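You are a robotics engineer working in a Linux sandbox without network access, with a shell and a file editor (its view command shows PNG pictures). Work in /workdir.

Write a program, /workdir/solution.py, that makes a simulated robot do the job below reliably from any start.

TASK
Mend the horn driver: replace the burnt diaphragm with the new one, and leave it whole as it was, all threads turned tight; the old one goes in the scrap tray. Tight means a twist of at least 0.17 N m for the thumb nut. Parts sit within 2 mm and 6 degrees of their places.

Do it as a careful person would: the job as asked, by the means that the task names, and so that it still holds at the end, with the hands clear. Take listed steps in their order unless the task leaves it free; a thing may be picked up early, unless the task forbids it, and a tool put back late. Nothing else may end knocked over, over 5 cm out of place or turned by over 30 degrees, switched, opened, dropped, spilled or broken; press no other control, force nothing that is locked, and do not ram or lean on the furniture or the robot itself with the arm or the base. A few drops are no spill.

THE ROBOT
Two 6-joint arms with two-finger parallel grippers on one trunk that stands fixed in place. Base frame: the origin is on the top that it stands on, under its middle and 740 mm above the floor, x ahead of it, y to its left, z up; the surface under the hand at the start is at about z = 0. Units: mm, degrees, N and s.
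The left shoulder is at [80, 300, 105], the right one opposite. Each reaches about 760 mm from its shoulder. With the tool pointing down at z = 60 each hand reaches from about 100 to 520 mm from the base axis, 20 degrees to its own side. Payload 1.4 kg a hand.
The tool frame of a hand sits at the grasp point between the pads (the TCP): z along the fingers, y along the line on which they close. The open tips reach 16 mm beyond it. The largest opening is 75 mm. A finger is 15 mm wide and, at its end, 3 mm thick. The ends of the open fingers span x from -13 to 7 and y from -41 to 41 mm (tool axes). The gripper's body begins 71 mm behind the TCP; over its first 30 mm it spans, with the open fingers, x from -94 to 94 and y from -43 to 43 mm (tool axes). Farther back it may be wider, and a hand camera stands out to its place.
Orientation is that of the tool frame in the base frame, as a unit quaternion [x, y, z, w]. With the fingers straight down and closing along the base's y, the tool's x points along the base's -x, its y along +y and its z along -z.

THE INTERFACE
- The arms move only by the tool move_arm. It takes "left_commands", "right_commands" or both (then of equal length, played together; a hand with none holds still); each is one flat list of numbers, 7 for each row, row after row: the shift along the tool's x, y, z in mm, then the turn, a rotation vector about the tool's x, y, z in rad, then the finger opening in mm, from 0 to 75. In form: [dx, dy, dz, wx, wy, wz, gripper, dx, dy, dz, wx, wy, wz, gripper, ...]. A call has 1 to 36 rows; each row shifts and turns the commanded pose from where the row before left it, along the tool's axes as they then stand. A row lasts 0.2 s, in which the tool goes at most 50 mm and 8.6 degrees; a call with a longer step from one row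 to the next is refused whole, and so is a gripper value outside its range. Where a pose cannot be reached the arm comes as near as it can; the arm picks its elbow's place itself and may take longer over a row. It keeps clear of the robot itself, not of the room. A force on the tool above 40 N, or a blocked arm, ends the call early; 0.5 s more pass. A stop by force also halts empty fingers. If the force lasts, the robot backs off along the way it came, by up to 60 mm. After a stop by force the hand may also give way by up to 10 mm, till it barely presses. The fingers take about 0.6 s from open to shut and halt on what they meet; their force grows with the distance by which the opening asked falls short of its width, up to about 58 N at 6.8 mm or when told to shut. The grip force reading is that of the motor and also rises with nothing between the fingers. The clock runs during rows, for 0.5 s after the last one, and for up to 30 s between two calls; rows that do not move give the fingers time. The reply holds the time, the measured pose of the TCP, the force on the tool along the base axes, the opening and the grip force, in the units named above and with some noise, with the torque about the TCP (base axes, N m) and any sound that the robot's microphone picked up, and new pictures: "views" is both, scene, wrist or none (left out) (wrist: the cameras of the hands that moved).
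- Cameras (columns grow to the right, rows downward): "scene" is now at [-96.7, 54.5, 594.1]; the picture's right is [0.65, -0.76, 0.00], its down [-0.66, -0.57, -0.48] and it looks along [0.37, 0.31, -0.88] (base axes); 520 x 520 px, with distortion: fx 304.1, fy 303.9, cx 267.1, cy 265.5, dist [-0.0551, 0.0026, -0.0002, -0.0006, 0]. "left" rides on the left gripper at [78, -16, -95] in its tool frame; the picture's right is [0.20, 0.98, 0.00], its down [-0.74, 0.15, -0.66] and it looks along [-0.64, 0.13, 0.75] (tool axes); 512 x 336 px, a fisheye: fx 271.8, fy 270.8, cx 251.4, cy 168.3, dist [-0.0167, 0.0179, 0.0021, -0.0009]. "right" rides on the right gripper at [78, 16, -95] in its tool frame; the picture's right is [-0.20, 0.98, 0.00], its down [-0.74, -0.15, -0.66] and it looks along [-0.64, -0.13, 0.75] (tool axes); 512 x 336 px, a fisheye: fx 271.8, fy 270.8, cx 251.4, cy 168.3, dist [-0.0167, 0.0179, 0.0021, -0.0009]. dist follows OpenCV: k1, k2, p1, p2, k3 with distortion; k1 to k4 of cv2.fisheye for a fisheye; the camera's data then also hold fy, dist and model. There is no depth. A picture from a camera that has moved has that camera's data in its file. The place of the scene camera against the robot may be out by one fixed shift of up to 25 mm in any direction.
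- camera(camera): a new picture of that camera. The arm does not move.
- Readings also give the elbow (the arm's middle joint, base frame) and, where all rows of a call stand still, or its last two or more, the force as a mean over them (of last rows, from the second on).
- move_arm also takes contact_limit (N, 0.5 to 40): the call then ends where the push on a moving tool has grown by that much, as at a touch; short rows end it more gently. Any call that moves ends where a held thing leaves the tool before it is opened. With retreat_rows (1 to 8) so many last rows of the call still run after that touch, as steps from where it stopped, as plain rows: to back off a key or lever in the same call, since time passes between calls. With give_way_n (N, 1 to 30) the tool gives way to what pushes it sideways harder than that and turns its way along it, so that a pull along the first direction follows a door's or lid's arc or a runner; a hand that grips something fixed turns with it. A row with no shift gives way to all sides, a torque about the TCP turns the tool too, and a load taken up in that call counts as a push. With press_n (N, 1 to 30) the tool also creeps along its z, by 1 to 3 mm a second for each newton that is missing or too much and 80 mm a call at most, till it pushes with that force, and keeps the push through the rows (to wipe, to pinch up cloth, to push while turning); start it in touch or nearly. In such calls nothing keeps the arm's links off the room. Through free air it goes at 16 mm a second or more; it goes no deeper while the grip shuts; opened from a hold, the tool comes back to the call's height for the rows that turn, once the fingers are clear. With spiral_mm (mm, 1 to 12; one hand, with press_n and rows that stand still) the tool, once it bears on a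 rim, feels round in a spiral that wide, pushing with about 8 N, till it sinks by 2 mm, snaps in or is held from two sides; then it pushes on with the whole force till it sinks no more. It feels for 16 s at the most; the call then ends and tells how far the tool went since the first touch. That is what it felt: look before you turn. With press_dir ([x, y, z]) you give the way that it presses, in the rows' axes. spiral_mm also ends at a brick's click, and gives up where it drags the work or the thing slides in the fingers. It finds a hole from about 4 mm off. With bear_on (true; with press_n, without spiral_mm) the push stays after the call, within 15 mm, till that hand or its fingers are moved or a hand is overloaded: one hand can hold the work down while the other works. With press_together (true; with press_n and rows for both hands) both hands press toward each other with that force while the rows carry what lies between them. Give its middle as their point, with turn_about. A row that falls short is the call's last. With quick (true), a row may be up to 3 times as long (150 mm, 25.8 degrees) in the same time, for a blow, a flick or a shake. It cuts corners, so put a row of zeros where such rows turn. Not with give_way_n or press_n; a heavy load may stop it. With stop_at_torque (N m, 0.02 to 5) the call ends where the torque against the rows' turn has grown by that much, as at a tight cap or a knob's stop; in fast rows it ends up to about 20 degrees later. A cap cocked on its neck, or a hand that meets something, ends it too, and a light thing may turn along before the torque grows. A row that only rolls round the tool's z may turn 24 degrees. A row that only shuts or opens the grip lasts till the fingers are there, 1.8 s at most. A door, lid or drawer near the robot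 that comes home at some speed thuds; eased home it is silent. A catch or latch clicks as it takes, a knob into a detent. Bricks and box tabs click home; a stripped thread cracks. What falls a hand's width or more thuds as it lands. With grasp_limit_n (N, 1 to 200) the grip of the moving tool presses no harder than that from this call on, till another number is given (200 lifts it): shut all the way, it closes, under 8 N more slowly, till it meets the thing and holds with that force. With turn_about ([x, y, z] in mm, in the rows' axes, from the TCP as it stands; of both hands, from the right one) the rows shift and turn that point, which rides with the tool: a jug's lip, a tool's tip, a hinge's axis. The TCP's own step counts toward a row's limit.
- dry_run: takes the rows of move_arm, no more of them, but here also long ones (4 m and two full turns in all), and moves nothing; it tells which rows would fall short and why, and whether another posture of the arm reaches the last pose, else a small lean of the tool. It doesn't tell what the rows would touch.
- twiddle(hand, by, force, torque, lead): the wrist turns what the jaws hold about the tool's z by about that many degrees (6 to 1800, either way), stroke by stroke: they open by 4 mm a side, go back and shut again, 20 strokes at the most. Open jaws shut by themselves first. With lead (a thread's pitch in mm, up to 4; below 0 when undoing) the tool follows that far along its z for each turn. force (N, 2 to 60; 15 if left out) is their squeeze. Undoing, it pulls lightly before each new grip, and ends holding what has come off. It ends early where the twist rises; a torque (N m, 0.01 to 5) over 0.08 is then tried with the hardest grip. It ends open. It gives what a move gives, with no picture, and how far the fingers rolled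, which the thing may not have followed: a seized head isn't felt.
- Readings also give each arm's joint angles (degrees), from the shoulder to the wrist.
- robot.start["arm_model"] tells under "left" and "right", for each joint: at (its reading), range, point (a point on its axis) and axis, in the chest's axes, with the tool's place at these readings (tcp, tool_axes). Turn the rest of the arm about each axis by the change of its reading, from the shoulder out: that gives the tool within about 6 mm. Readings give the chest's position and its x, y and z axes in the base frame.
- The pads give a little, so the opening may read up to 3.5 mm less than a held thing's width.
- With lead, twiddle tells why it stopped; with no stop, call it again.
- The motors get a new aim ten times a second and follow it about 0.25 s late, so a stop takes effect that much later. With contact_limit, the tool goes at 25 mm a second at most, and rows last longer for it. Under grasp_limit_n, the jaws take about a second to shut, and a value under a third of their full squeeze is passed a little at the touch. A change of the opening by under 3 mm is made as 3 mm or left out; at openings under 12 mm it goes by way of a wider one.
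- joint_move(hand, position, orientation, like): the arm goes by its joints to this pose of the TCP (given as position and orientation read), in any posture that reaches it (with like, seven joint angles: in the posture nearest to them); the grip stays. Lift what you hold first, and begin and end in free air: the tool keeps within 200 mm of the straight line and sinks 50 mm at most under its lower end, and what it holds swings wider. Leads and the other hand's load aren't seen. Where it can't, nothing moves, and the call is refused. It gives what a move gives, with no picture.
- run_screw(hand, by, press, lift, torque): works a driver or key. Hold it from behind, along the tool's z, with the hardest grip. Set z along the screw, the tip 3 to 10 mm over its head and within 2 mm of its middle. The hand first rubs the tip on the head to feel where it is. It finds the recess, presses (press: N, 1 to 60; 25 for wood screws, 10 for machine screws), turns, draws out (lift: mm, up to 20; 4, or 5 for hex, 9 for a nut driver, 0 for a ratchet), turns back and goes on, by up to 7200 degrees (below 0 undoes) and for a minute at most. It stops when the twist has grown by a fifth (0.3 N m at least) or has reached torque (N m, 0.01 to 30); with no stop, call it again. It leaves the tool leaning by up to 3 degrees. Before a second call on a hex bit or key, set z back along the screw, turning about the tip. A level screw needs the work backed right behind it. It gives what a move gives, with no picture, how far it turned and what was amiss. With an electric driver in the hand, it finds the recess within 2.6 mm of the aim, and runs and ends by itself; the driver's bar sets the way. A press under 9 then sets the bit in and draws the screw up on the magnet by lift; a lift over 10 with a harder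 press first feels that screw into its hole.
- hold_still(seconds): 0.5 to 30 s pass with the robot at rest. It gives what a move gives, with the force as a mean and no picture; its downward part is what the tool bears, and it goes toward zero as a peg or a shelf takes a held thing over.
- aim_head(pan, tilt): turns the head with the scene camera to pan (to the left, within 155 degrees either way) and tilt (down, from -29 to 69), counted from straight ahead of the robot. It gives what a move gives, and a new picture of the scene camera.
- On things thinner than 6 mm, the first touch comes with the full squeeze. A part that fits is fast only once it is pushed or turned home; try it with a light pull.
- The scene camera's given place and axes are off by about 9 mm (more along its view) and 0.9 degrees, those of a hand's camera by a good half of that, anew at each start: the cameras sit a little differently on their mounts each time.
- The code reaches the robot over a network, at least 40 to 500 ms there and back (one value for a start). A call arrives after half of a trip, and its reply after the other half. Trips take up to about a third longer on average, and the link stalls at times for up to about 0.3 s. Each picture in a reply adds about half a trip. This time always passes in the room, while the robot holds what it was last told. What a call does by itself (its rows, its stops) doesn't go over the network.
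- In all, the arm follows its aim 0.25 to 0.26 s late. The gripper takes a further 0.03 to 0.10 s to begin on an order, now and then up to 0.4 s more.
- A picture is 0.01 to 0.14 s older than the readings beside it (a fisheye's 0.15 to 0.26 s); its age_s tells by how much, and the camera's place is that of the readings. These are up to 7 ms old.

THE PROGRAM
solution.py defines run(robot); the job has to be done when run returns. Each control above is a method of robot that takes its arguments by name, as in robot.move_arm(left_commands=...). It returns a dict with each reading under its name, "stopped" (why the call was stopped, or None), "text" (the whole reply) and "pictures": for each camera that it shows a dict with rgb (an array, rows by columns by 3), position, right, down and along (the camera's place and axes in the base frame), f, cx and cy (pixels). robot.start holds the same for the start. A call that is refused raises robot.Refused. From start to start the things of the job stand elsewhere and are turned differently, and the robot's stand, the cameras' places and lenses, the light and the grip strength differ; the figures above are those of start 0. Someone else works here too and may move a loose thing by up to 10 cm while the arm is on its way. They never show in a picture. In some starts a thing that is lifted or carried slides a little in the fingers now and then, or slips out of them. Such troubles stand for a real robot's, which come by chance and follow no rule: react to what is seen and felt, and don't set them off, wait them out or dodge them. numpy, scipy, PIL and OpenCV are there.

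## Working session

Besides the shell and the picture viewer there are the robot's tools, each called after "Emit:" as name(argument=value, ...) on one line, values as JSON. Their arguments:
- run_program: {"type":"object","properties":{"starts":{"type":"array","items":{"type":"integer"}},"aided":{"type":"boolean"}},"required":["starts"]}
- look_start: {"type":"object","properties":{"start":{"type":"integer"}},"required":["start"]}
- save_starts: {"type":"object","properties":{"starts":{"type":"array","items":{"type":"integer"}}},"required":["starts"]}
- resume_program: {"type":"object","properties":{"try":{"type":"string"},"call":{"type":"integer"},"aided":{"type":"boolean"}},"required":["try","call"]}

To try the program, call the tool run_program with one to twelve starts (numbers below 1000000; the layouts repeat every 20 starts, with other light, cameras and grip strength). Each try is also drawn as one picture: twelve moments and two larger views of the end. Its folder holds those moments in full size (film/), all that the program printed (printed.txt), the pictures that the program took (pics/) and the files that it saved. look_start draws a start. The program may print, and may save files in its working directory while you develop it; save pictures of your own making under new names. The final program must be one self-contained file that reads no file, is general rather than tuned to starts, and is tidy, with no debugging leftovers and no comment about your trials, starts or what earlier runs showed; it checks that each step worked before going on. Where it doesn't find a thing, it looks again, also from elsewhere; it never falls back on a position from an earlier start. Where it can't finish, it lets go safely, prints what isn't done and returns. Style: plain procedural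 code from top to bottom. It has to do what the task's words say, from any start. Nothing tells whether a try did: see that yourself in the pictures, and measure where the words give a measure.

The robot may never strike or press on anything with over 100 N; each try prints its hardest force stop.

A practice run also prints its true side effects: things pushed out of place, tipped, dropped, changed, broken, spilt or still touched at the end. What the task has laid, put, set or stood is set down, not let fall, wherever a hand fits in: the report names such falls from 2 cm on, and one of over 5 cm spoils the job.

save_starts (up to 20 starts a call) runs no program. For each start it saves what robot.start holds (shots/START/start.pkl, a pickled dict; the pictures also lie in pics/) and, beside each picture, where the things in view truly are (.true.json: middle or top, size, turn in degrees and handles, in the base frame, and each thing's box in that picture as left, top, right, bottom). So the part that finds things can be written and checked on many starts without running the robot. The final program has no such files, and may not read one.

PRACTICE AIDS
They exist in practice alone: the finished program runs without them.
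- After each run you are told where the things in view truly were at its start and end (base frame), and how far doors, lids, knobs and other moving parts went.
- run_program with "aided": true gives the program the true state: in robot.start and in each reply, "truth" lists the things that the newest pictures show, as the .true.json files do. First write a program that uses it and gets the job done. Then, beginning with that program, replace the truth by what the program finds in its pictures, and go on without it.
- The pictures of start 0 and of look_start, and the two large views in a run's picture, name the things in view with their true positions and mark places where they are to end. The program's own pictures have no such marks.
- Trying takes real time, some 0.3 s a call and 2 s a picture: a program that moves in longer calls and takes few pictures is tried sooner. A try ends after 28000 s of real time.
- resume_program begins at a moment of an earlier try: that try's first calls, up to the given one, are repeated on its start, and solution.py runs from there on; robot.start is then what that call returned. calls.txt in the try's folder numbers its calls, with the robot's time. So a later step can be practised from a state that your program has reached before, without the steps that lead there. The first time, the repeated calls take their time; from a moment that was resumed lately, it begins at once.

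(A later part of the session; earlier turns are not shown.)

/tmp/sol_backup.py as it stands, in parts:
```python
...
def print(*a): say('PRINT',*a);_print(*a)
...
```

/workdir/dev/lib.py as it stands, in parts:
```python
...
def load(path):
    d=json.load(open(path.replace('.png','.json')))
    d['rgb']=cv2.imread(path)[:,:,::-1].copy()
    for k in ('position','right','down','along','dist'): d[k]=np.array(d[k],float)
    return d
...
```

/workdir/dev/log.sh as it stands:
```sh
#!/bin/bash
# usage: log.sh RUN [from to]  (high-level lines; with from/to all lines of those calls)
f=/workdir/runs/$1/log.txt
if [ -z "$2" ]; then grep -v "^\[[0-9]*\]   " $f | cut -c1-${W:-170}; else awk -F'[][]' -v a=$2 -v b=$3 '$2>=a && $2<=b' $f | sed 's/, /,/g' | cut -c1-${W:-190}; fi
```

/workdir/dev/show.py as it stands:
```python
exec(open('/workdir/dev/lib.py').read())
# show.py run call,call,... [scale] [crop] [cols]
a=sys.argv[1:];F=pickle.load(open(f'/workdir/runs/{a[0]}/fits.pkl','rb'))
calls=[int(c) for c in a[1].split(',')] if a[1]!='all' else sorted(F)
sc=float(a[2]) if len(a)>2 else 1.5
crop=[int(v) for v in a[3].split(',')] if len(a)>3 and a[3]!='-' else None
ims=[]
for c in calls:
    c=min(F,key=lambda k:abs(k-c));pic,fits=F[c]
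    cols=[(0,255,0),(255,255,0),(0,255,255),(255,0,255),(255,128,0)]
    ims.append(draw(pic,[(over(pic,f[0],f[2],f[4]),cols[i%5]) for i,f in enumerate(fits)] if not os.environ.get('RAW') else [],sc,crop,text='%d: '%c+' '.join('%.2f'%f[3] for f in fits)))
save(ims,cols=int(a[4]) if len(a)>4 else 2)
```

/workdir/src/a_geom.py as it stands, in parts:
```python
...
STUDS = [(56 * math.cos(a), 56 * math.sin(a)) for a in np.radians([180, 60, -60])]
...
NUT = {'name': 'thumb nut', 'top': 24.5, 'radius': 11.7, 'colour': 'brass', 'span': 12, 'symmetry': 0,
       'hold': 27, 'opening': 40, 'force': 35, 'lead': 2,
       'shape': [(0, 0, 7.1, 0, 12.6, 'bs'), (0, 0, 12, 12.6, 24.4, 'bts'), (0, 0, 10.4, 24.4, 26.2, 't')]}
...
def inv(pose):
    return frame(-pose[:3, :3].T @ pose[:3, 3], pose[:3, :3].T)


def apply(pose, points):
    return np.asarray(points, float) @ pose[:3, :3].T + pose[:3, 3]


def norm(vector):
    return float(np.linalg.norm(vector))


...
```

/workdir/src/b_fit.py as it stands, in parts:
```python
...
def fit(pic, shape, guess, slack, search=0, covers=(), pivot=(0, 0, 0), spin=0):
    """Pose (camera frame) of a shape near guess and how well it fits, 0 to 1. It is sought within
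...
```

```bash
cd /workdir && dev/log.sh 015_start4 | grep -v "measure_height\|see_seated thumb" | sed -n 1,200p | grep -n "calibrate\|hold\|PRINT\|!!\|let_go\|part_in" | cut -c1-160 | head -50;  W=200 dev/log.sh 015_start4 303 319
```

```text
2:[7] <calibrate -> None left True [76.14, -18.73, -89.97]
4:[11] <part_in left new diaphragm -> [289.2, 87.6, 19.1]/0
10:[46] hold [1.7, 0.1, 27.4]/1
13:[61] <let_go -> None [1.65, 0.15, 27.42] tcp [227.63, 215.35, 40.84]
18:[104] hold [-1.2, 0.1, 28.1]/1
21:[120] <let_go -> None [-1.22, 0.12, 28.14] tcp [356.22, 386.72, 43.44]
26:[154] hold [-0.6, 0.4, 27.7]/1
29:[168] <let_go -> None [-0.65, 0.41, 27.67] tcp [391.57, 270.76, 41.85]
33:[178] <take_hold back cap [282.0, 309.4, 68.0]/0 -> None [0.14, 0.0, 23.91] tcp [281.96, 309.68, 91.91]
34:[182] !! stopped in row 1 (left hand): the held thing left the tool; the commanded pose is now the measured one heard: thud | stopped in row 1 (left hand): t
36:[182] PRINT Trying again: the back cap slipped out of the fingers
37:[186] <part_in left back cap -> [323.9, 195.6, 17.5]/0
39:[194] <take_hold back cap [324.3, 196.6, 16.6]/1 -> None [-0.27, 0.0, 24.08] tcp [324.13, 197.02, 40.71]
40:[195] hold [-0.5, 0.1, 24.2]/0
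43:[210] <let_go -> None [-0.46, 0.13, 24.21] tcp [323.21, 191.84, 41.17]
50:[226] <take_hold burnt diaphragm [282.0, 309.4, 62.0]/0 -> None [-0.36, 0.0, 22.59] tcp [281.8, 309.22, 84.59]
55:[247] <let_go -> None [-0.36, 0.0, 22.59] tcp [254.02, 463.11, 41.29]
59:[251] <part_in left new diaphragm -> [282.6, 88.4, 18.7]/0
61:[263] <take_hold new diaphragm [282.8, 89.2, 19.0]/0 -> None [0.63, 0.0, 23.29] tcp [282.71, 88.08, 42.33]
64:[284] <let_go -> None [0.63, 0.0, 23.29] tcp [282.29, 309.59, 83.41]
68:[290] <part_in left back cap -> [324.6, 192.1, 17.1]/1
70:[302] <take_hold back cap [323.5, 191.7, 16.7]/0 -> None [-0.18, 0.0, 23.46] tcp [323.27, 191.83, 40.13]
71:[303] hold [-0.3, 0.3, 23.8]/0
74:[322] hold [0.1, 0.2, 23.8]/0
77:[337] hold [0.4, 0.2, 23.7]/1
80:[351] hold [0.7, 0.2, 23.6]/2
83:[367] hold [1.0, 0.2, 23.6]/4
86:[385] hold [1.3, 0.2, 23.5]/5
89:[398] PRINT Trying again: the back cap does not go into its seat
90:[402] hold [1.2, 0.2, 23.5]/5
93:[424] <let_go -> None [1.2, 0.22, 23.5] tcp [281.71, 309.57, 91.34]
97:[430] <part_in left thumb nut -> [392.6, 269.7, 17.0]/0
99:[439] <take_hold thumb nut [392.5, 269.8, 16.5]/1 -> None [0.46, 0.0, 24.85] tcp [392.98, 270.87, 41.38]
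103:[463] hold [1.2, 0.1, 27.0]/1
112:[515] <part_in left thumb nut -> [356.6, 391.8, 16.5]/0
114:[530] <take_hold thumb nut [355.8, 389.7, 17.5]/0 -> None [1.09, 0.0, 27.66] tcp [356.81, 389.76, 45.18]
115:[543] hold [2.3, -0.1, 28.0]/3
124:[600] <part_in left thumb nut -> [228.7, 215.6, 17.9]/1
126:[608] <take_hold thumb nut [228.2, 216.3, 18.1]/1 -> None [-0.24, 0.0, 26.56] tcp [228.88, 216.58, 44.65]
127:[609] hold [0.1, 0.5, 26.5]/1
128:[612] hold [0.1, 0.1, 27.8]/0
136:[667] PRINT The horn driver is mended.
[303]   . move l 1 [0.0,0.0,0.0] 0 g0 views=wrist t 470.7 [327.0,191.1,42.0] F [2.3,-0.7,-0.2] M [-0.01,0.06,0.01] w 54.5 25.6 j [60.5,1.4]  
[303]   truth ['thumb nu 397,267,29 t0 y-66']
[303]   fit n=8 q 0.78 d [0.2,-0.0,-0.3] [0.6,-0.0,-0.0]
[303] hold [-0.3,0.3,23.8]/0
[304]   . move l 5 [2.8,0.5,-94.8] 0 g0  t 472.6 [324.0,193.2,133.4] F [-2.1,1.0,-2.5] M [-0.04,-0.01,0.03] w 54.5 25.4 j [81.4,1.2]  
[304]   truth ['driver b 311,190,119 t0 y-90']
[305]   . move l 6 [78.3,91.4,-0.6] 0 g0  t 474.5 [287.2,303.3,141.2] F [2.2,-0.6,-0.9] M [0.02,0.02,0.02] w 54.5 25.6 j [80.2,-17.7]  
[305]   truth ['driver b 274,300,127 t1 y-90']
[306]   . move l 1 [0.0,0.0,0.0] 0 g0 views=wrist t 475.3 [287.2,303.5,141.2] F [1.0,-0.6,-0.8] M [0.01,0.02,-0.01] w 54.5 26.2 j [80.2,-17.7]  
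[306]   truth ['driver b 274,301,127 t1 y-90']
[306]   fit n=8 q 0.81 d [-0.1,-0.1,-0.1] [0.1,0.4,-0.0]
[306]   fit n=8 q 0.71 d [0.4,1.4,0.1] [0.2,-0.6,0.4]
[307]   . move l 1 [3.5,3.4,21.4] 0 g0  t 476.4 [284.4,308.4,121.9] F [1.4,0.2,-0.2] M [0.02,0.05,0.05] w 54.5 25.1 j [76.3,-18.2]  
[307]   truth ['driver b 271,306,107 t0 y-89']
[308]   . move l 1 [0.0,0.0,0.0] 0 g0 views=wrist t 477.2 [284.3,308.4,121.9] F [1.3,-0.8,-0.3] M [0.0,0.0,0.0] w 54.5 25.0 j [76.3,-18.2]  
[308]   truth ['thumb nu 397,267,29 t0 y-66']
[308]   fit n=8 q 0.8 d [-0.1,-0.0,-0.0] [0.1,0.4,0.0]
[308]   fit n=8 q 0.84 d [0.1,-0.4,-0.2] [0.1,-0.4,-1.8]
[309]   . move l 1 [-0.8,-0.6,9.2] 1 g0  t 478.4 [284.1,309.3,111.6] F [0.8,-0.1,-0.3] M [0.03,0.02,0.03] w 54.5 25.8 j [73.9,-19.4]  
[309]   truth ['driver b 271,307,97 t0 y-90']
[310]   . move l 1 [-0.9,-1.4,-1.2] 0 g0  t 479.2 [283.9,307.6,111.2] F [0.8,0.7,-1.1] M [-0.03,0.01,0.0] w 54.5 25.6 j [73.7,-19.4]  
[310]   truth ['driver b 270,306,97 t0 y-91']
[311]   . move l 1 [-0.5,0.3,-1.6] 0 g0  t 480.1 [284.2,307.4,112.3] F [1.2,0.6,-1.2] M [0.01,0.03,-0.03] w 54.5 25.2 j [73.7,-19.5]  
[311]   truth ['driver b 271,306,97 t1 y-91']
[312]   . move l 1 [0.0,0.0,0.0] 0 g0 views=wrist t 480.9 [284.3,307.4,112.2] F [0.7,0.4,-0.2] M [-0.02,0.01,0.0] w 54.5 25.3 j [73.7,-19.5]  
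[312]   truth ['driver b 271,306,98 t1 y-91']
[312]   fit n=8 q 0.79 d [0.0,-0.0,-0.2] [0.2,0.3,0.1]
[312]   fit n=8 q 0.93 d [0.0,-0.8,-0.1] [0.0,-0.1,-3.3]
[313]   . move l 1 [-0.7,-0.3,2.0] 3 g0  t 482.0 [286.6,306.3,111.6] F [0.5,-0.1,0.0] M [-0.02,0.01,0.02] w 54.5 25.3 j [73.3,-21.6]  
[313]   truth ['driver b 273,305,97 t1 y-94']
[314]   . move l 1 [1.9,-0.2,2.0] 0 g0  t 482.8 [284.4,307.1,109.0] F [1.8,0.3,-0.5] M [-0.01,0.03,0.04] w 54.5 25.0 j [73.0,-22.2]  
[314]   truth ['driver b 270,306,95 t1 y-94']
[315]   . move l 1 [-0.5,-0.0,2.0] 0 g0  t 483.7 [285.0,307.0,108.0] F [0.7,0.1,0.3] M [0.01,0.01,0.03] w 54.5 25.7 j [72.6,-22.2]  
[315]   truth ['driver b 271,306,93 t1 y-94']
[316]   . move l 1 [0.1,-0.2,2.0] 0 g0  t 484.5 [284.7,307.1,106.6] F [1.2,0.4,1.5] M [-0.05,0.02,0.03] w 54.5 25.4 j [72.3,-22.3]  
[316]   truth ['driver b 271,306,93 t0 y-94']
[317]   . move l 1 [-0.0,-0.0,2.0] 0 g0  t 485.4 [284.8,307.0,106.6] F [1.6,-0.2,4.2] M [-0.1,0.09,0.02] w 54.5 26.0 j [72.3,-22.3]  
[318]   . move l 1 [-0.0,-0.0,2.0] 0 g0  t 486.2 [284.9,307.0,106.5] F [3.1,0.0,4.7] M [-0.11,0.1,0.03] w 54.5 26.4 j [72.2,-22.3]  
[318] <lower [281.9,309.3,91.8]/0 13 -> 12.9
[318] <bring_to_seat back cap 0 -> 12.9
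[319]   . move l 3 [0.6,0.3,-30.3] 0 g0  t 487.4 [284.7,307.1,127.2] F [-0.8,0.9,-1.8] M [-0.01,-0.03,-0.01] w 54.5 25.9 j [77.2,-22.4]  
[319]   truth ['driver b 271,306,113 t0 y-94']
```

```bash
cd /workdir && W=200 dev/log.sh 015_start4 179 183; python3 dev/show.py 015_start4 306,308,312,421 3 140,60,400,280 2
```

```text
[179]   . move l 1 [0.0,0.0,0.0] 0 g0 views=wrist t 332.4 [283.5,306.9,93.4] F [0.1,0.4,1.5] M [-0.08,-0.02,0.02] w 53.3 25.9 j [68.8,-5.3]  
[179]   fit n=8 q 0.76 d [-0.2,0.3,0.4] [-0.3,0.2,0.1]
[180]   . move l 3 [0.8,0.6,-43.1] 0 g0  t 333.9 [281.9,306.8,131.0] F [-1.8,0.2,-2.6] M [-0.03,0.0,-0.04] w 53.3 25.5 j [78.2,-5.3]  
[180]   truth ['driver b 270,306,117 t1 y-90']
[181]   . move l 6 [-56.6,-110.2,-8.3] 0 g0  t 335.7 [325.7,192.8,139.2] F [-2.0,1.2,-1.5] M [0.0,-0.01,-0.05] w 54.5 0.2 j [80.9,14.9]  
[181]   truth ['driver b 313,191,123 t0 y-90']
[182]   . move l 4 [-1.3,-3.8,84.1] 0 g0  t 336.7 [327.3,191.8,137.5] F [-0.2,0.5,-0.3] M [0.0,0.0,-0.03] w 28.1 0.1 j [80.5,15.1] stopped in row 1 (left hand): the held thing left the tool; the comma
[182] !! stopped in row 1 (left hand): the held thing left the tool; the commanded pose is now the measured one heard: thud | stopped in row 1 (left hand): the held thing left the tool; the commanded 
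[182]   truth ['driver b 313,193,28 t0 y-90']
[182] <put_down MISHAP the back cap slipped out of the fingers
[182] PRINT Trying again: the back cap slipped out of the fingers
[183]   . move l 2 [0.0,0.0,0.0] 0 g42 grasp=200 t 337.9 [327.3,191.9,137.6] F [-0.1,0.4,0.3] M [-0.01,-0.02,-0.02] w 42.4 0.0 j [80.5,15.1]  
```

View /workdir/pics/a.png

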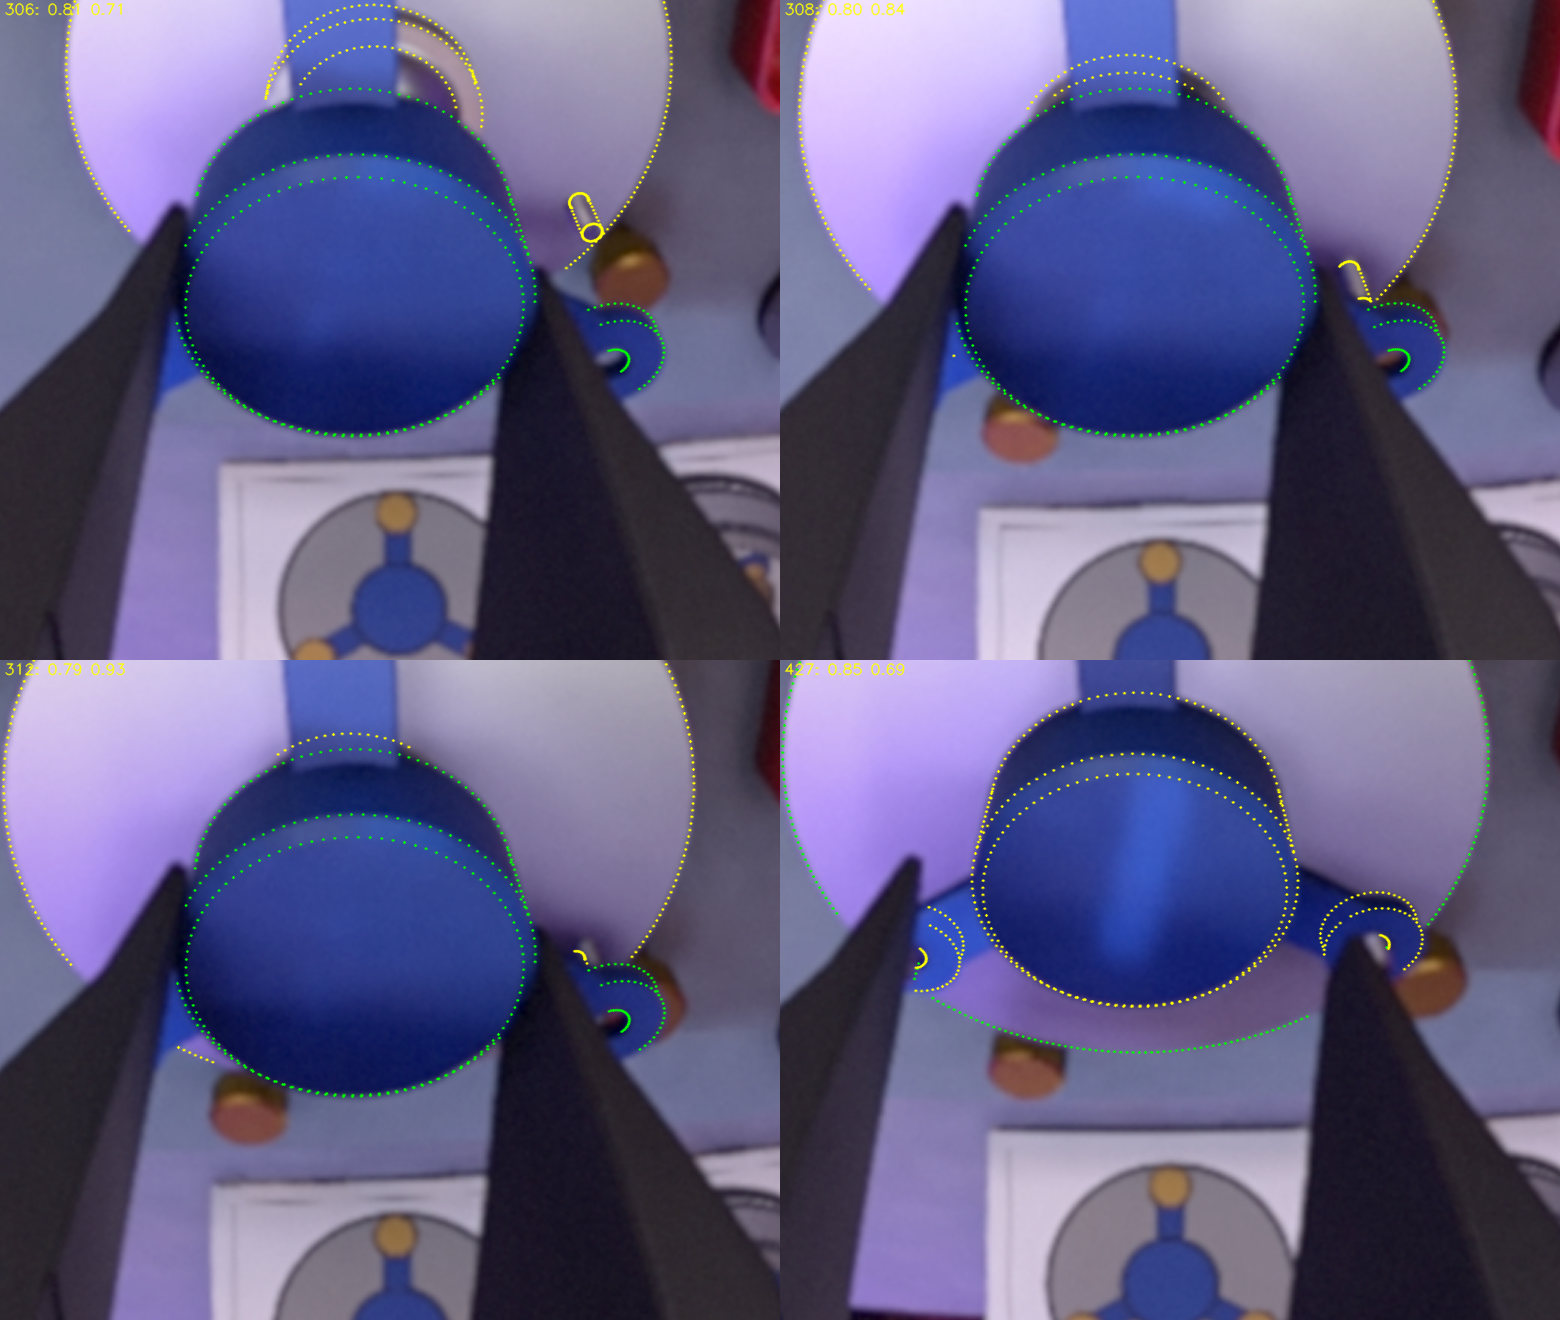

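```bash
cd /workdir && cat > dev/t9.py <<'E'
exec(open('/workdir/dev/lib.py').read())
for run in sys.argv[1:]:
    F=pickle.load(open(f'/workdir/runs/{run}/fits.pkl','rb'));out=[]
    for c,(pic,fits) in sorted(F.items()):
        if len(fits)==2 and len(fits[0][0])>=16 and len(fits[1][0])==3 and fits[1][5][2]==3 and fits[1][3]>.5:
            p0=fits[1][2]
            p,q=fit(pic,NUT['shape'],p0,[8,8,8,.5,.5,.1],0,fits[1][4],(0,0,24.5))
            a,b=apply(p0,[0,0,24.5]),apply(p,[0,0,24.5])
            drv=fits[0][2]; k=apply(inv(drv),b); st=min(STUDS,key=lambda s:norm(k[:2]-s))
            # depth along the ray at which the top's middle is over the stud
            eye=inv(drv)[:3,3];way=(k-eye)[:2];t=np.dot(np.array(st)-eye[:2],way)/way.dot(way)
            side=np.cross(way/norm(way),np.array(st)-eye[:2])
            out.append((c,norm(b),(1-t)*100,side,q,(eye+t*(k-eye))[2]-24.5))
    o=np.array(out)
    if len(o)==0: continue
    for nm,m in (('near',o[:,1]<138),('far',o[:,1]>=138)):
        if m.any(): print(run,nm,m.sum(),'dist %.0f depth%% %.2f sd %.2f side %.2f sd %.2f q %.2f'%(o[m,1].mean(),o[m,2].mean(),o[m,2].std(),o[m,3].mean(),o[m,3].std(),o[m,4].mean()),'z of first',o[m,5][:2].round(1))
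E
python3 dev/t9.py 015_start0 015_start1 015_start2 015_start4 015_start7 2>&1 | grep -v Warn; for s in 0 1 2 4 7; do grep -h "<calibrate" runs/015_start$s/log.txt; done
```

```text
  side=np.cross(way/norm(way),np.array(st)-eye[:2])
015_start0 near 3 dist 134 depth% -0.06 sd 0.19 side 0.06 sd 0.02 q 0.83 z of first [72.9 74. ]
015_start0 far 1 dist 151 depth% -0.33 sd 0.00 side 0.08 sd 0.00 q 0.84 z of first [72.9]
015_start1 near 19 dist 127 depth% -0.88 sd 0.68 side -0.01 sd 0.06 q 0.84 z of first [73.2 74.3]
015_start1 far 3 dist 144 depth% -0.92 sd 0.22 side -0.03 sd 0.04 q 0.85 z of first [73.1 73.1]
015_start2 near 7 dist 135 depth% -0.83 sd 0.76 side -0.02 sd 0.02 q 0.78 z of first [74.3 77.3]
015_start2 far 5 dist 149 depth% -0.05 sd 0.31 side 0.04 sd 0.04 q 0.77 z of first [73.1 73.2]
015_start4 near 18 dist 124 depth% 0.31 sd 0.74 side -0.16 sd 0.24 q 0.77 z of first [72.8 74.1]
015_start4 far 3 dist 142 depth% -0.02 sd 0.06 side 0.04 sd 0.04 q 0.76 z of first [72.8 72.9]
015_start7 near 21 dist 121 depth% -0.64 sd 0.54 side 0.07 sd 0.11 q 0.78 z of first [72.9 72.9]
[7] <calibrate -> None left True [81.31, -17.7, -98.34]
[7] <calibrate -> None left True [80.06, -16.47, -92.54]
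[16] <calibrate -> None right True [78.67, 15.17, -95.56]
[7] <calibrate -> None left True [81.56, -14.66, -102.8]
[16] <calibrate -> None right True [72.43, 16.19, -94.07]
[7] <calibrate -> None left True [76.14, -18.73, -89.97]
[7] <calibrate -> None left True [70.36, -13.67, -89.15]
```

```bash
cd /workdir && W=170 dev/log.sh 015_start1 383 414 | grep -v "^\[4\(07\|08\|09\|10\|11\)\]" | cut -c1-150
```

```text
[383]   . move l 1 [0.0,0.0,0.0] 0 g68 views=wrist t 663.3 [361.8,31.3,101.6] F [-2.2,2.2,-1.7] M [-0.01,0.02,0.03] w 67.6 0.0 j [86.6,0.6]  
[383]   fit n=3 q 0.88 d [0.2,0.0,1.3] [0.9,1.1,-0.0]
[383] <part_in left thumb nut -> [366.4,29.8,17.3]/1
[383] <locate thumb nut -> left
[384]   . move l 1 [-5.5,0.2,8.5] 4 g40  t 665.2 [366.4,27.2,92.9] F [-2.4,2.3,-1.4] M [-0.05,0.03,0.04] w 39.7 0.1 j [86.3,-3.0]  
[385]   . move l 1 [0.0,0.0,0.0] 0 g40 views=wrist t 666.4 [366.4,27.1,92.9] F [-2.0,2.9,-1.5] M [-0.02,0.01,0.01] w 39.7 0.2 j [86.3,-3.0]  
[385]   fit n=3 q 0.86 d [-0.4,0.6,0.4] [0.2,-0.1,-0.0]
[386]   . move l 1 [1.2,0.5,20.6] 0 g40  t 667.8 [367.6,26.2,70.4] F [2.2,-2.5,0.7] M [0.0,0.04,0.03] w 39.7 0.1 j [81.1,-3.5]  
[387]   . move l 1 [2.9,0.3,-1.9] 0 g40  t 668.9 [364.8,28.7,66.5] F [3.0,-2.0,0.3] M [0.02,0.01,0.02] w 39.7 0.0 j [80.0,-3.4]  
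[388]   . move l 1 [-0.7,0.6,-5.9] 0 g40  t 670.0 [366.4,29.0,71.3] F [3.7,-2.7,0.5] M [0.0,0.04,-0.01] w 39.7 0.0 j [79.7,-3.4]  
[389]   . move l 1 [0.0,0.0,0.0] 0 g40 views=wrist t 671.1 [366.2,28.9,71.2] F [1.8,-0.7,0.3] M [0.02,-0.04,-0.02] w 39.7 0.0 j [79.8,-3.5]  
[389]   fit n=3 q 0.87 d [0.8,0.3,-0.5] [-0.3,-0.3,-0.0]
[390]   . move l 1 [-0.8,0.2,23.4] 0 g40 conta=9.0 t 673.2 [367.4,27.3,55.9] F [1.2,-0.6,1.3] M [0.02,-0.02,0.02] w 39.7 0.0 j [75.7,-3.4]  
[391]   . move l 1 [1.3,0.5,8.1] 0 g40 conta=9.0 t 674.4 [366.9,28.2,49.7] F [-1.0,0.3,-0.2] M [-0.03,-0.01,0.01] w 39.7 0.0 j [74.6,-3.4]  
[392]   . move l 1 [0.2,0.2,1.9] 0 g40 conta=9.0 t 675.5 [366.3,28.7,47.2] F [-3.1,2.4,0.0] M [0.01,-0.05,0.0] w 39.7 0.1 j [74.7,-3.5]  
[393]   . move l 1 [0.0,0.0,0.0] 0 g40 views=wrist t 676.6 [366.5,28.6,47.0] F [-1.7,1.8,-0.2] M [0.01,-0.03,-0.02] w 39.7 0.0 j [74.7,-3.4]  
[393]   fit n=3 q 0.82 d [-0.3,0.8,-0.1] [0.0,0.0,-0.0]
[394]   . move l 2 [0.0,0.0,0.0] 0 g0 grasp=35 t 679.0 [366.4,28.9,45.9] F [-0.1,-1.2,0.4] M [-0.01,0.01,-0.01] w 22.9 31.5 j [74.6,-3.5]  
[394] <take_hold thumb nut [366.6,31.6,17.1]/1 -> None [0.13,0.0,25.13] tcp [366.45,31.12,42.26]
[395]   . move l 1 [0.0,0.0,0.0] 0 g0 views=wrist t 680.1 [366.4,28.9,45.9] F [0.7,-0.5,1.0] M [0.05,0.03,0.02] w 22.9 31.2 j [74.6,-3.5]  
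[395]   fit n=3 q 0.91 d [-0.1,0.0,0.0] [-0.0,-0.1,-0.0]
[396]   . move l 3 [0.7,-0.1,-47.6] 0 g0  t 681.8 [365.2,29.3,90.2] F [-1.7,0.4,-1.4] M [-0.03,-0.03,0.04] w 22.9 31.1 j [84.7,-3.5]  
[396]   truth ['thumb nu 367,27,73 t0 y-67']
[397]   . move l 17 [44.3,27.3,-46.5] -106 g0  t 686.1 [312.7,55.8,135.2] F [2.3,-1.6,-0.2] M [0.0,0.02,-0.02] w 22.9 31.7 j [82.2,97.9]  
[397]   truth ['thumb nu 312,58,119 t2 y39']
[398]   . move l 1 [0.0,0.0,0.0] 0 g0 views=wrist t 687.2 [312.9,56.0,135.2] F [0.9,-0.7,0.1] M [-0.02,0.03,-0.01] w 22.9 31.0 j [82.2,98.0]  
[398]   fit n=3 q 0.92 d [-0.2,0.1,0.1] [0.5,-0.1,0.0]
[398]   fit n=16 q 0.75 d [2.2,-0.7,0.1] [-0.0,-0.3,0.7]
[399]   . move l 1 [-0.7,-1.6,13.6] 0 g0  t 688.8 [314.9,56.7,121.8] F [2.4,-1.0,0.4] M [0.0,0.04,-0.02] w 22.9 31.3 j [77.0,99.1]  
[399]   truth ['thumb nu 316,60,106 t1 y40']
[400]   . move l 1 [0.0,0.0,0.0] 0 g0 views=wrist t 689.9 [314.8,56.7,121.7] F [2.3,-0.8,0.0] M [-0.02,0.08,-0.03] w 22.9 31.2 j [77.0,99.1]  
[400]   truth ['thumb nu 315,60,106 t1 y40']
[400]   fit n=3 q 0.94 d [-0.1,0.1,0.0] [0.7,-0.1,-0.0]
[400]   fit n=16 q 0.75 d [-0.6,-0.8,0.2] [-0.1,-0.2,-0.3]
[401]   . move l 1 [2.1,0.5,6.7] 0 g0  t 691.5 [313.9,55.0,115.3] F [2.4,-1.9,0.9] M [0.0,0.06,0.0] w 22.9 31.4 j [75.4,99.4]  
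[401]   truth ['thumb nu 315,58,100 t1 y40']
[402]   . move l 1 [0.0,0.0,0.0] 0 g0 views=wrist t 692.6 [313.6,55.4,114.5] F [1.5,-1.1,0.1] M [-0.02,0.02,-0.01] w 22.9 31.6 j [75.2,99.4]  
[402]   truth ['thumb nu 315,59,99 t2 y40']
[402]   fit n=3 q 0.9 d [-0.1,0.1,0.0] [0.7,-0.2,-0.0]
[402]   fit n=16 q 0.81 d [-0.3,0.1,-0.3] [0.1,0.1,0.2]
[403]   . move l 1 [0.2,0.2,2.0] 0 g0  t 694.1 [313.3,55.1,114.4] F [2.3,-0.3,-0.7] M [-0.03,0.05,-0.04] w 22.9 31.5 j [75.2,99.4]  
[403]   truth ['thumb nu 314,58,99 t2 y40']
[404]   . move l 1 [-0.2,0.1,2.0] 0 g0  t 695.4 [312.8,55.6,111.4] F [-1.4,0.1,-0.6] M [0.0,0.05,0.05] w 22.9 31.3 j [74.7,99.3]  
[404]   truth ['thumb nu 314,59,96 t2 y40']
[405]   . move l 1 [0.0,-0.6,2.0] 0 g0  t 696.6 [314.0,54.4,111.4] F [-1.2,1.1,-0.8] M [-0.01,-0.01,0.01] w 22.9 31.5 j [74.3,99.3]  
[405]   truth ['thumb nu 315,57,96 t1 y40']
[406]   . move l 1 [-0.5,1.0,0.3] 0 g0  t 697.6 [314.4,55.7,111.5] F [-1.3,1.3,-1.9] M [0.01,-0.04,0.03] w 22.9 31.5 j [74.4,99.1]  
[406]   truth ['thumb nu 315,58,96 t2 y40']
[412]   . move l 1 [-0.3,0.5,2.0] 0 g0  t 704.2 [313.6,54.8,109.4] F [1.5,-1.2,3.8] M [0.04,0.01,0.03] w 22.9 31.3 j [74.3,99.3]  
[413]   . move l 1 [-0.3,0.5,2.0] 0 g0  t 705.3 [313.6,54.7,109.3] F [1.6,-0.4,4.7] M [0.03,0.05,-0.04] w 22.9 31.5 j [74.2,99.3]  
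[413] <lower [312.9,58.1,104.1]/1 2 -> 2.8
[413] <bring_to_seat thumb nut 0 -> 2.8
[414]   . move l 15 [-1.0,1.5,-0.4] 209 g0 quick=True stop_=0.25 t 709.2 [314.7,59.9,110.5] F [-0.3,-0.2,4.5] M [0.0,0.01,0.04] w 22.9 31.5 j [76.1,-9
[414]   truth ['thumb nu 311,59,94 t1 y-168']
```

```bash
cd /workdir && W=150 dev/log.sh 015_start2 496 520 | grep -v "views=wrist" | cut -c1-160; W=150 dev/log.sh 015_start0 60 76 | grep -v "  \. move" 
```

```text
[496]   . move l 1 [0.0,0.0,2.0] 0 g0  t 683.4 [309.0,43.6,112.1] F [-0.5,0.9,2.6] M [-0.01,0.01,-0.02] w 23.0 33.2 j [73.6,96.7]  
[497]   . move l 1 [0.0,0.0,2.0] 0 g0  t 684.3 [309.0,43.6,112.1] F [1.1,-0.4,5.8] M [0.1,0.03,-0.03] w 23.0 33.0 j [73.6,96.7]  
[497] <lower [313.6,46.2,104.2]/1 2 -> 1.51
[497] <bring_to_seat thumb nut 0 -> 1.51
[498]   . move l 15 [-8.6,4.7,-1.0] 209 g0 quick=True stop_=0.25 t 688.1 [312.6,45.2,114.4] F [-0.3,0.0,7.0] M [0.04,0.05,0.04] w 23.0 33.2 j [71.3,-9
[498]   truth ['thumb nu 308,58,94 t1 y-172']
[499]   . move l 2 [0.0,0.0,-16.0] 0 g0  t 689.2 [313.5,43.2,119.0] F [-0.7,1.5,-1.9] M [0.04,-0.04,-0.02] w 23.0 33.4 j [72.0,-99.4]  
[499]   truth ['thumb nu 309,55,98 t2 y-172']
[500]   . move l 2 [0.0,0.0,13.0] 0 g0  t 690.3 [316.1,40.2,114.9] F [-0.2,-0.6,3.8] M [0.03,0.05,-0.02] w 23.0 33.8 j [70.0,-99.7]  
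[500]   truth ['thumb nu 311,52,94 t2 y-172']
[500] <comes_off -> False
[501]   . move l 2 [0.0,0.0,0.0] 0 g38 grasp=200 t 691.6 [316.1,39.9,112.9] F [-0.1,-0.2,0.3] M [0.04,0.0,0.01] w 38.1 0.1 j [69.5,-100.0]  
[501]   truth ['thumb nu 256,-35,28 t90 y4']
[502]   . move l 10 [6.0,-3.3,0.5] -209 g38 quick=True stop_=0.3 t 694.3 [309.2,45.5,107.0] F [0.2,-1.0,-0.3] M [0.0,0.01,-0.01] w 38.1 0.1 j [71.6,95
[503]   . move l 1 [-1.0,-1.4,-4.9] 0 g38  t 695.2 [310.6,45.9,111.0] F [0.6,-1.4,0.5] M [0.04,0.02,-0.04] w 38.1 0.0 j [71.5,96.3]  
[504]   fit n=19 q 0.64 d [0.3,0.8,-0.2] [0.1,0.2,0.3]
[504]   fit n=3 q 0.14 d [0.1,0.0,1.3] [-0.0,0.0,0.0]
[505]   . move l 3 [-0.1,-0.7,-28.1] 0 g38  t 697.8 [309.6,47.2,134.0] F [0.1,-0.2,-0.6] M [-0.02,0.0,0.02] w 38.1 0.0 j [77.1,96.5]  
[506]   fit n=16 q 0.79 d [0.2,0.1,-0.2] [0.0,-0.2,-0.1]
[506]   fit n=3 q 0.34 d [-4.2,-5.6,-16.9] [-0.3,2.3,-0.0]
[506] <see_seated MISHAP the thumb nut is not on its seat
[506] <measure_height MISHAP the thumb nut is not on its seat
[506] PRINT Trying again: the thumb nut is not on its seat
[507]   . move l 17 [-4.8,-1.2,-3.7] 105 g38  t 703.2 [313.5,46.4,147.4] F [0.1,-0.1,-0.7] M [-0.03,0.02,0.05] w 38.1 0.0 j [83.9,-0.5]  
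[508]   . move l 1 [0.5,0.5,9.4] 1 g38  t 704.1 [314.9,46.3,141.9] F [0.7,-0.3,1.3] M [-0.01,0.03,-0.01] w 38.1 0.0 j [82.9,-2.0]  
[509]   fit n=3 q 0.0 d [-2.2,0.1,0.0] [0.0,1.7,-0.0]
[509]   fit n=3 q 0.5 d [0.1,-2.1,-2.1] [0.1,0.4,0.0]
[509]   fit n=3 q 0.88 d [0.8,-0.8,0.3] [-0.5,0.1,0.0]
[509]   fit n=3 q 0.0 d [0.0,-0.0,0.0] [0.0,0.0,0.0]
[509]   fit n=3 q 0.67 d [0.1,0.2,0.2] [0.1,1.3,-0.0]
[509]   fit n=3 q 0.91 d [0.3,1.0,0.1] [-0.4,0.0,-0.0]
[509] <part_in left thumb nut -> [401.9,62.1,0.1]/0
[510]   . move l 4 [-49.2,71.4,55.5] -10 g38  t 707.0 [400.4,60.9,85.5] F [-4.1,2.6,-0.9] M [-0.03,0.02,0.02] w 38.1 0.0 j [81.2,-2.4]  
[511]   fit n=3 q 0.73 d [0.5,-0.7,0.3] [0.0,0.1,-0.0]
[511]   fit n=3 q 0.69 d [4.2,-1.1,1.5] [-0.3,0.0,-0.0]
[511]   fit n=3 q 0.2 d [0.1,0.6,-0.3] [0.4,-0.1,0.0]
[511]   fit n=3 q 0.32 d [-1.9,-1.0,1.0] [-2.6,-0.3,-0.0]
[511] <part_in left thumb nut -> None
[512]   . came l 1 [0,0,0] 0 g0 camer=scene t None None F None M None w None None j [0,0]  taken
[513]   . move l 8 [67.1,-158.5,-59.1] 23 g38  t 711.0 [238.2,5.6,135.3] F [1.9,-3.5,1.6] M [0.04,0.03,0.02] w 38.1 0.1 j [81.6,-1.7]  
[514]   fit n=3 q 0.0 d [0.0,-0.0,0.0] [0.0,0.0,0.0]
[514]   fit n=3 q 0.43 d [0.6,-1.3,0.1] [-0.6,-1.0,-0.0]
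[514]   fit n=3 q 0.0 d [0.0,-0.0,0.0] [0.0,0.0,0.0]
[514]   fit n=3 q 0.0 d [0.0,-0.0,0.0] [0.0,0.0,0.0]
[514]   fit n=3 q 0.44 d [2.2,-6.1,2.2] [-0.6,0.9,0.0]
[514]   fit n=3 q 0.33 d [-0.5,0.4,-0.6] [-0.4,-0.5,-0.0]
[514]   fit n=3 q 0.35 d [0.2,-2.5,1.3] [-0.2,0.9,-0.0]
[514] <part_in left thumb nut -> None
[515]   . aim_ l 1 [0,0,0] 0 g0 pan=30 tilt=58 t 713.9 [237.4,5.8,135.3] F [-0.4,-0.5,0.8] M [0.03,-0.03,0.0] w 38.1 0.1 j [81.7,-1.8]  
[516]   . aim_ l 1 [0,0,0] 0 g0 pan=-10 tilt=58 t 715.7 [237.5,5.7,135.4] F [1.1,-1.8,-0.1] M [0.01,-0.01,-0.03] w 38.1 0.0 j [81.6,-1.8]  
[517]   . aim_ l 1 [0,0,0] 0 g0 pan=65 tilt=58 t 717.9 [237.4,5.7,135.4] F [-0.7,-0.9,0.3] M [0.0,0.03,0.0] w 38.1 0.1 j [81.6,-1.8]  
[518]   . aim_ l 1 [0,0,0] 0 g0 pan=-50 tilt=58 t 720.5 [237.4,5.8,135.4] F [-0.3,-0.4,0.7] M [-0.04,0.0,-0.05] w 38.1 0.0 j [81.6,-1.8]  
[519]   . move l 3 [-58.2,-3.7,36.7] 0 g38  t 722.0 [262.1,-45.5,105.9] F [-2.8,4.0,-1.4] M [0.02,-0.01,0.0] w 38.1 0.0 j [81.4,-1.7]  
[520]   fit n=3 q 0.0 d [0.0,-0.0,0.0] [0.0,0.0,0.0]
[520]   fit n=3 q 0.0 d [0.0,-0.0,0.0] [0.0,0.0,0.0]
[520]   fit n=3 q 0.44 d [1.0,0.1,-0.1] [0.4,-0.9,0.0]
[520]   fit n=3 q 0.0 d [0.0,-0.0,0.0] [0.0,0.0,0.0]
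[520]   fit n=3 q 0.0 d [0.0,-0.0,0.0] [0.0,0.0,0.0]
[520]   fit n=3 q 0.53 d [0.3,0.6,-0.7] [0.1,1.0,-0.0]
[520]   fit n=3 q 0.22 d [-2.8,-2.7,-0.3] [0.9,-0.5,-0.0]
[520]   fit n=3 q 0.29 d [-1.4,0.1,0.4] [-0.5,-0.9,0.0]
[520]   fit n=3 q 0.39 d [3.7,-0.4,1.9] [-1.7,-0.6,0.0]
[520] <part_in left thumb nut -> None
[60]   truth ['thumb nu 360,385,32 t1 y-52']
[61]   truth ['thumb nu 361,385,31 t1 y-52']
[62]   truth ['thumb nu 361,385,29 t1 y-52']
[64] <lower [356.6,388.8,42.7]/1 2 -> -1.36
[66]   truth ['thumb nu 361,385,29 t0 y-52']
[66] <let_go -> None [0.92,0.38,26.64] tcp [356.24,389.17,40.69]
[66] <put_down [356.1,389.0,16.0]/0 -> True
[67]   fit n=3 q 0.22 d [-0.2,0.2,0.3] [0.4,-0.2,-0.0]
[67] PRINT Trying again: the thumb nut is not where it was
[72]   fit n=3 q 0.85 d [0.9,1.3,1.1] [-0.5,-0.6,-0.0]
[72] <part_in left thumb nut -> [356.8,388.6,17.1]/0
[72] <locate thumb nut -> left
[76]   fit n=3 q 0.81 d [-0.5,-1.7,0.2] [-0.4,2.0,0.0]
```

```bash
cd /workdir && grep -h -B4 "<comes_off" runs/015_start*/log.txt | grep -A4 "^.*move l 2 \[0.0, 0.0, -16" | grep -v truth | sed 's/, /,/g' | grep -o "comes_off.*\|F \[[^]]*\]" | tr '\n' ' ' | sed 's/comes_off -> //g' | cut -c1-1500; echo; grep "fit n=3" runs/015_start0/log.txt | tail -22 | cut -c1-80; python3 dev/show.py 015_start0 67,76,80,84 3 150,60,370,240 2
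```

```text
F [-1.2,-0.8,-1.7] True F [-1.9,-1.4,-11.5] F [1.8,-3.2,-0.3] False F [-0.3,-0.1,-2.0] True F [-0.9,-1.0,-10.7] F [1.4,-1.9,0.8] False F [0.6,0.9,-1.0] True F [1.3,-0.6,3.0] F [-2.4,0.6,-10.0] F [2.4,-1.6,1.0] False F [2.0,-2.1,1.9] F [-0.1,-0.4,-1.1] True F [-0.3,-0.2,4.5] F [-0.8,1.8,-1.1] True F [2.1,-1.0,5.4] F [-1.0,2.1,-2.0] True F [1.7,-1.9,6.4] F [-0.6,1.1,-2.6] True F [1.1,1.6,-6.9] F [2.8,-1.2,3.2] False F [-1.1,0.3,-1.6] True F [-0.9,0.4,3.6] F [-1.2,0.4,-1.7] True F [1.1,0.4,4.4] F [-1.3,0.6,-1.9] True F [-0.7,1.1,5.2] F [-1.2,0.7,-2.0] True F [0.3,-0.3,5.2] F [-1.4,0.1,-1.8] True F [-1.0,2.5,-7.1] F [-0.3,0.6,1.0] False F [-1.1,0.6,-2.4] True F [-0.4,-0.1,4.8] F [-0.4,0.3,-2.1] True F [-0.2,-0.4,6.2] F [-1.3,0.7,-2.1] True F [1.5,2.7,-11.1] F [1.4,-0.9,2.6] False F [-0.3,0.0,-2.6] True F [-1.6,-1.6,-12.7] F [2.2,-1.9,-0.7] False F [-2.7,0.0,-13.2] F [1.3,0.7,-1.1] False F [0.3,-1.6,1.6] F [0.1,-0.7,-1.8] True F [-2.4,0.9,-10.5] F [-0.1,-0.8,-0.9] False F [0.8,0.4,-1.8] True F [-0.7,1.5,-1.9] F [-0.2,-0.6,3.8] False F [-1.0,-0.4,-3.1] True F [2.0,-0.2,1.0] F [-0.7,-0.8,-1.7] True F [1.5,-1.5,1.6] F [0.0,-0.2,-1.7] True F [2.0,-0.1,4.2] F [-0.7,-0.4,-1.9] True F [-1.5,1.9,-8.2] F [2.3,-0.1,2.7] False F [-1.9,0.9,-9.1] F [1.2,0.3,1.1] False F [-3.0,2.9,-11.2] F [0.0,0.8,0.6] False F [-0.8,-0.5,-1.4] True F [1.3,0.7,0.5] F [0.9,-0.2,-0.7] True F [-0.4,-0.2,1.9] F [-1.7,-2.8,-11.2] F [2.2,-1.2,0.3] False F [0.4,0.0,0.9] F [-0.8,0.1,-2.7] True F [-0.8,2.0,-9.5] F [1.1,

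[19]   fit n=3 q 0.84 d [-0.0, -0.0, -0.1] [0.1, -0.0, 0.0]
[26]   fit n=3 q 0.87 d [-0.1, -0.0, -0.1] [0.1, -0.0, -0.0]
[37]   fit n=3 q 0.81 d [-0.0, 0.0, -0.0] [0.2, -0.0, -0.0]
[46]   fit n=3 q 0.71 d [-0.1, -0.7, -0.6] [-1.4, -0.2, -0.0]
[51]   fit n=3 q 0.72 d [-0.1, -0.1, 0.2] [-0.1, 0.4, -0.0]
[67]   fit n=3 q 0.22 d [-0.2, 0.2, 0.3] [0.4, -0.2, -0.0]
[72]   fit n=3 q 0.85 d [0.9, 1.3, 1.1] [-0.5, -0.6, -0.0]
[76]   fit n=3 q 0.81 d [-0.5, -1.7, 0.2] [-0.4, 2.0, 0.0]
[78]   fit n=3 q 0.75 d [-0.2, -0.3, -0.4] [0.8, -0.0, -0.0]
[83]   fit n=3 q 0.32 d [-0.7, 0.3, 0.4] [-0.8, -0.5, -0.0]
[86]   fit n=3 q 0.87 d [0.5, 0.3, 1.0] [0.1, -0.5, 0.0]
[89]   fit n=3 q 0.84 d [-0.9, -0.2, 0.6] [-0.7, 1.7, 0.0]
[91]   fit n=3 q 0.68 d [-0.4, -0.4, -0.4] [-0.0, 0.3, 0.0]
[93]   fit n=3 q 0.4 d [-0.5, -0.0, 0.1] [0.5, -0.5, -0.0]
[97]   fit n=3 q 0.88 d [1.3, 0.4, 0.8] [-0.2, -0.2, -0.0]
[101]   fit n=3 q 0.85 d [-0.6, -0.5, 0.6] [-0.3, 1.9, 0.0]
[103]   fit n=3 q 0.68 d [-0.0, -0.4, -0.5] [-0.3, -0.8, -0.0]
[105]   fit n=3 q 0.33 d [-0.0, -0.5, -0.1] [-0.4, -0.1, 0.0]
[109]   fit n=3 q 0.89 d [0.5, 0.2, 1.6] [0.1, 0.0, -0.0]
[113]   fit n=3 q 0.85 d [-0.6, -0.7, -0.3] [-0.7, 1.4, 0.0]
[115]   fit n=3 q 0.65 d [-0.6, 0.2, -0.1] [-0.1, 0.2, -0.0]
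[117]   fit n=3 q 0.39 d [0.1, 0.0, 0.0] [0.0, -0.0, 0.0]
```

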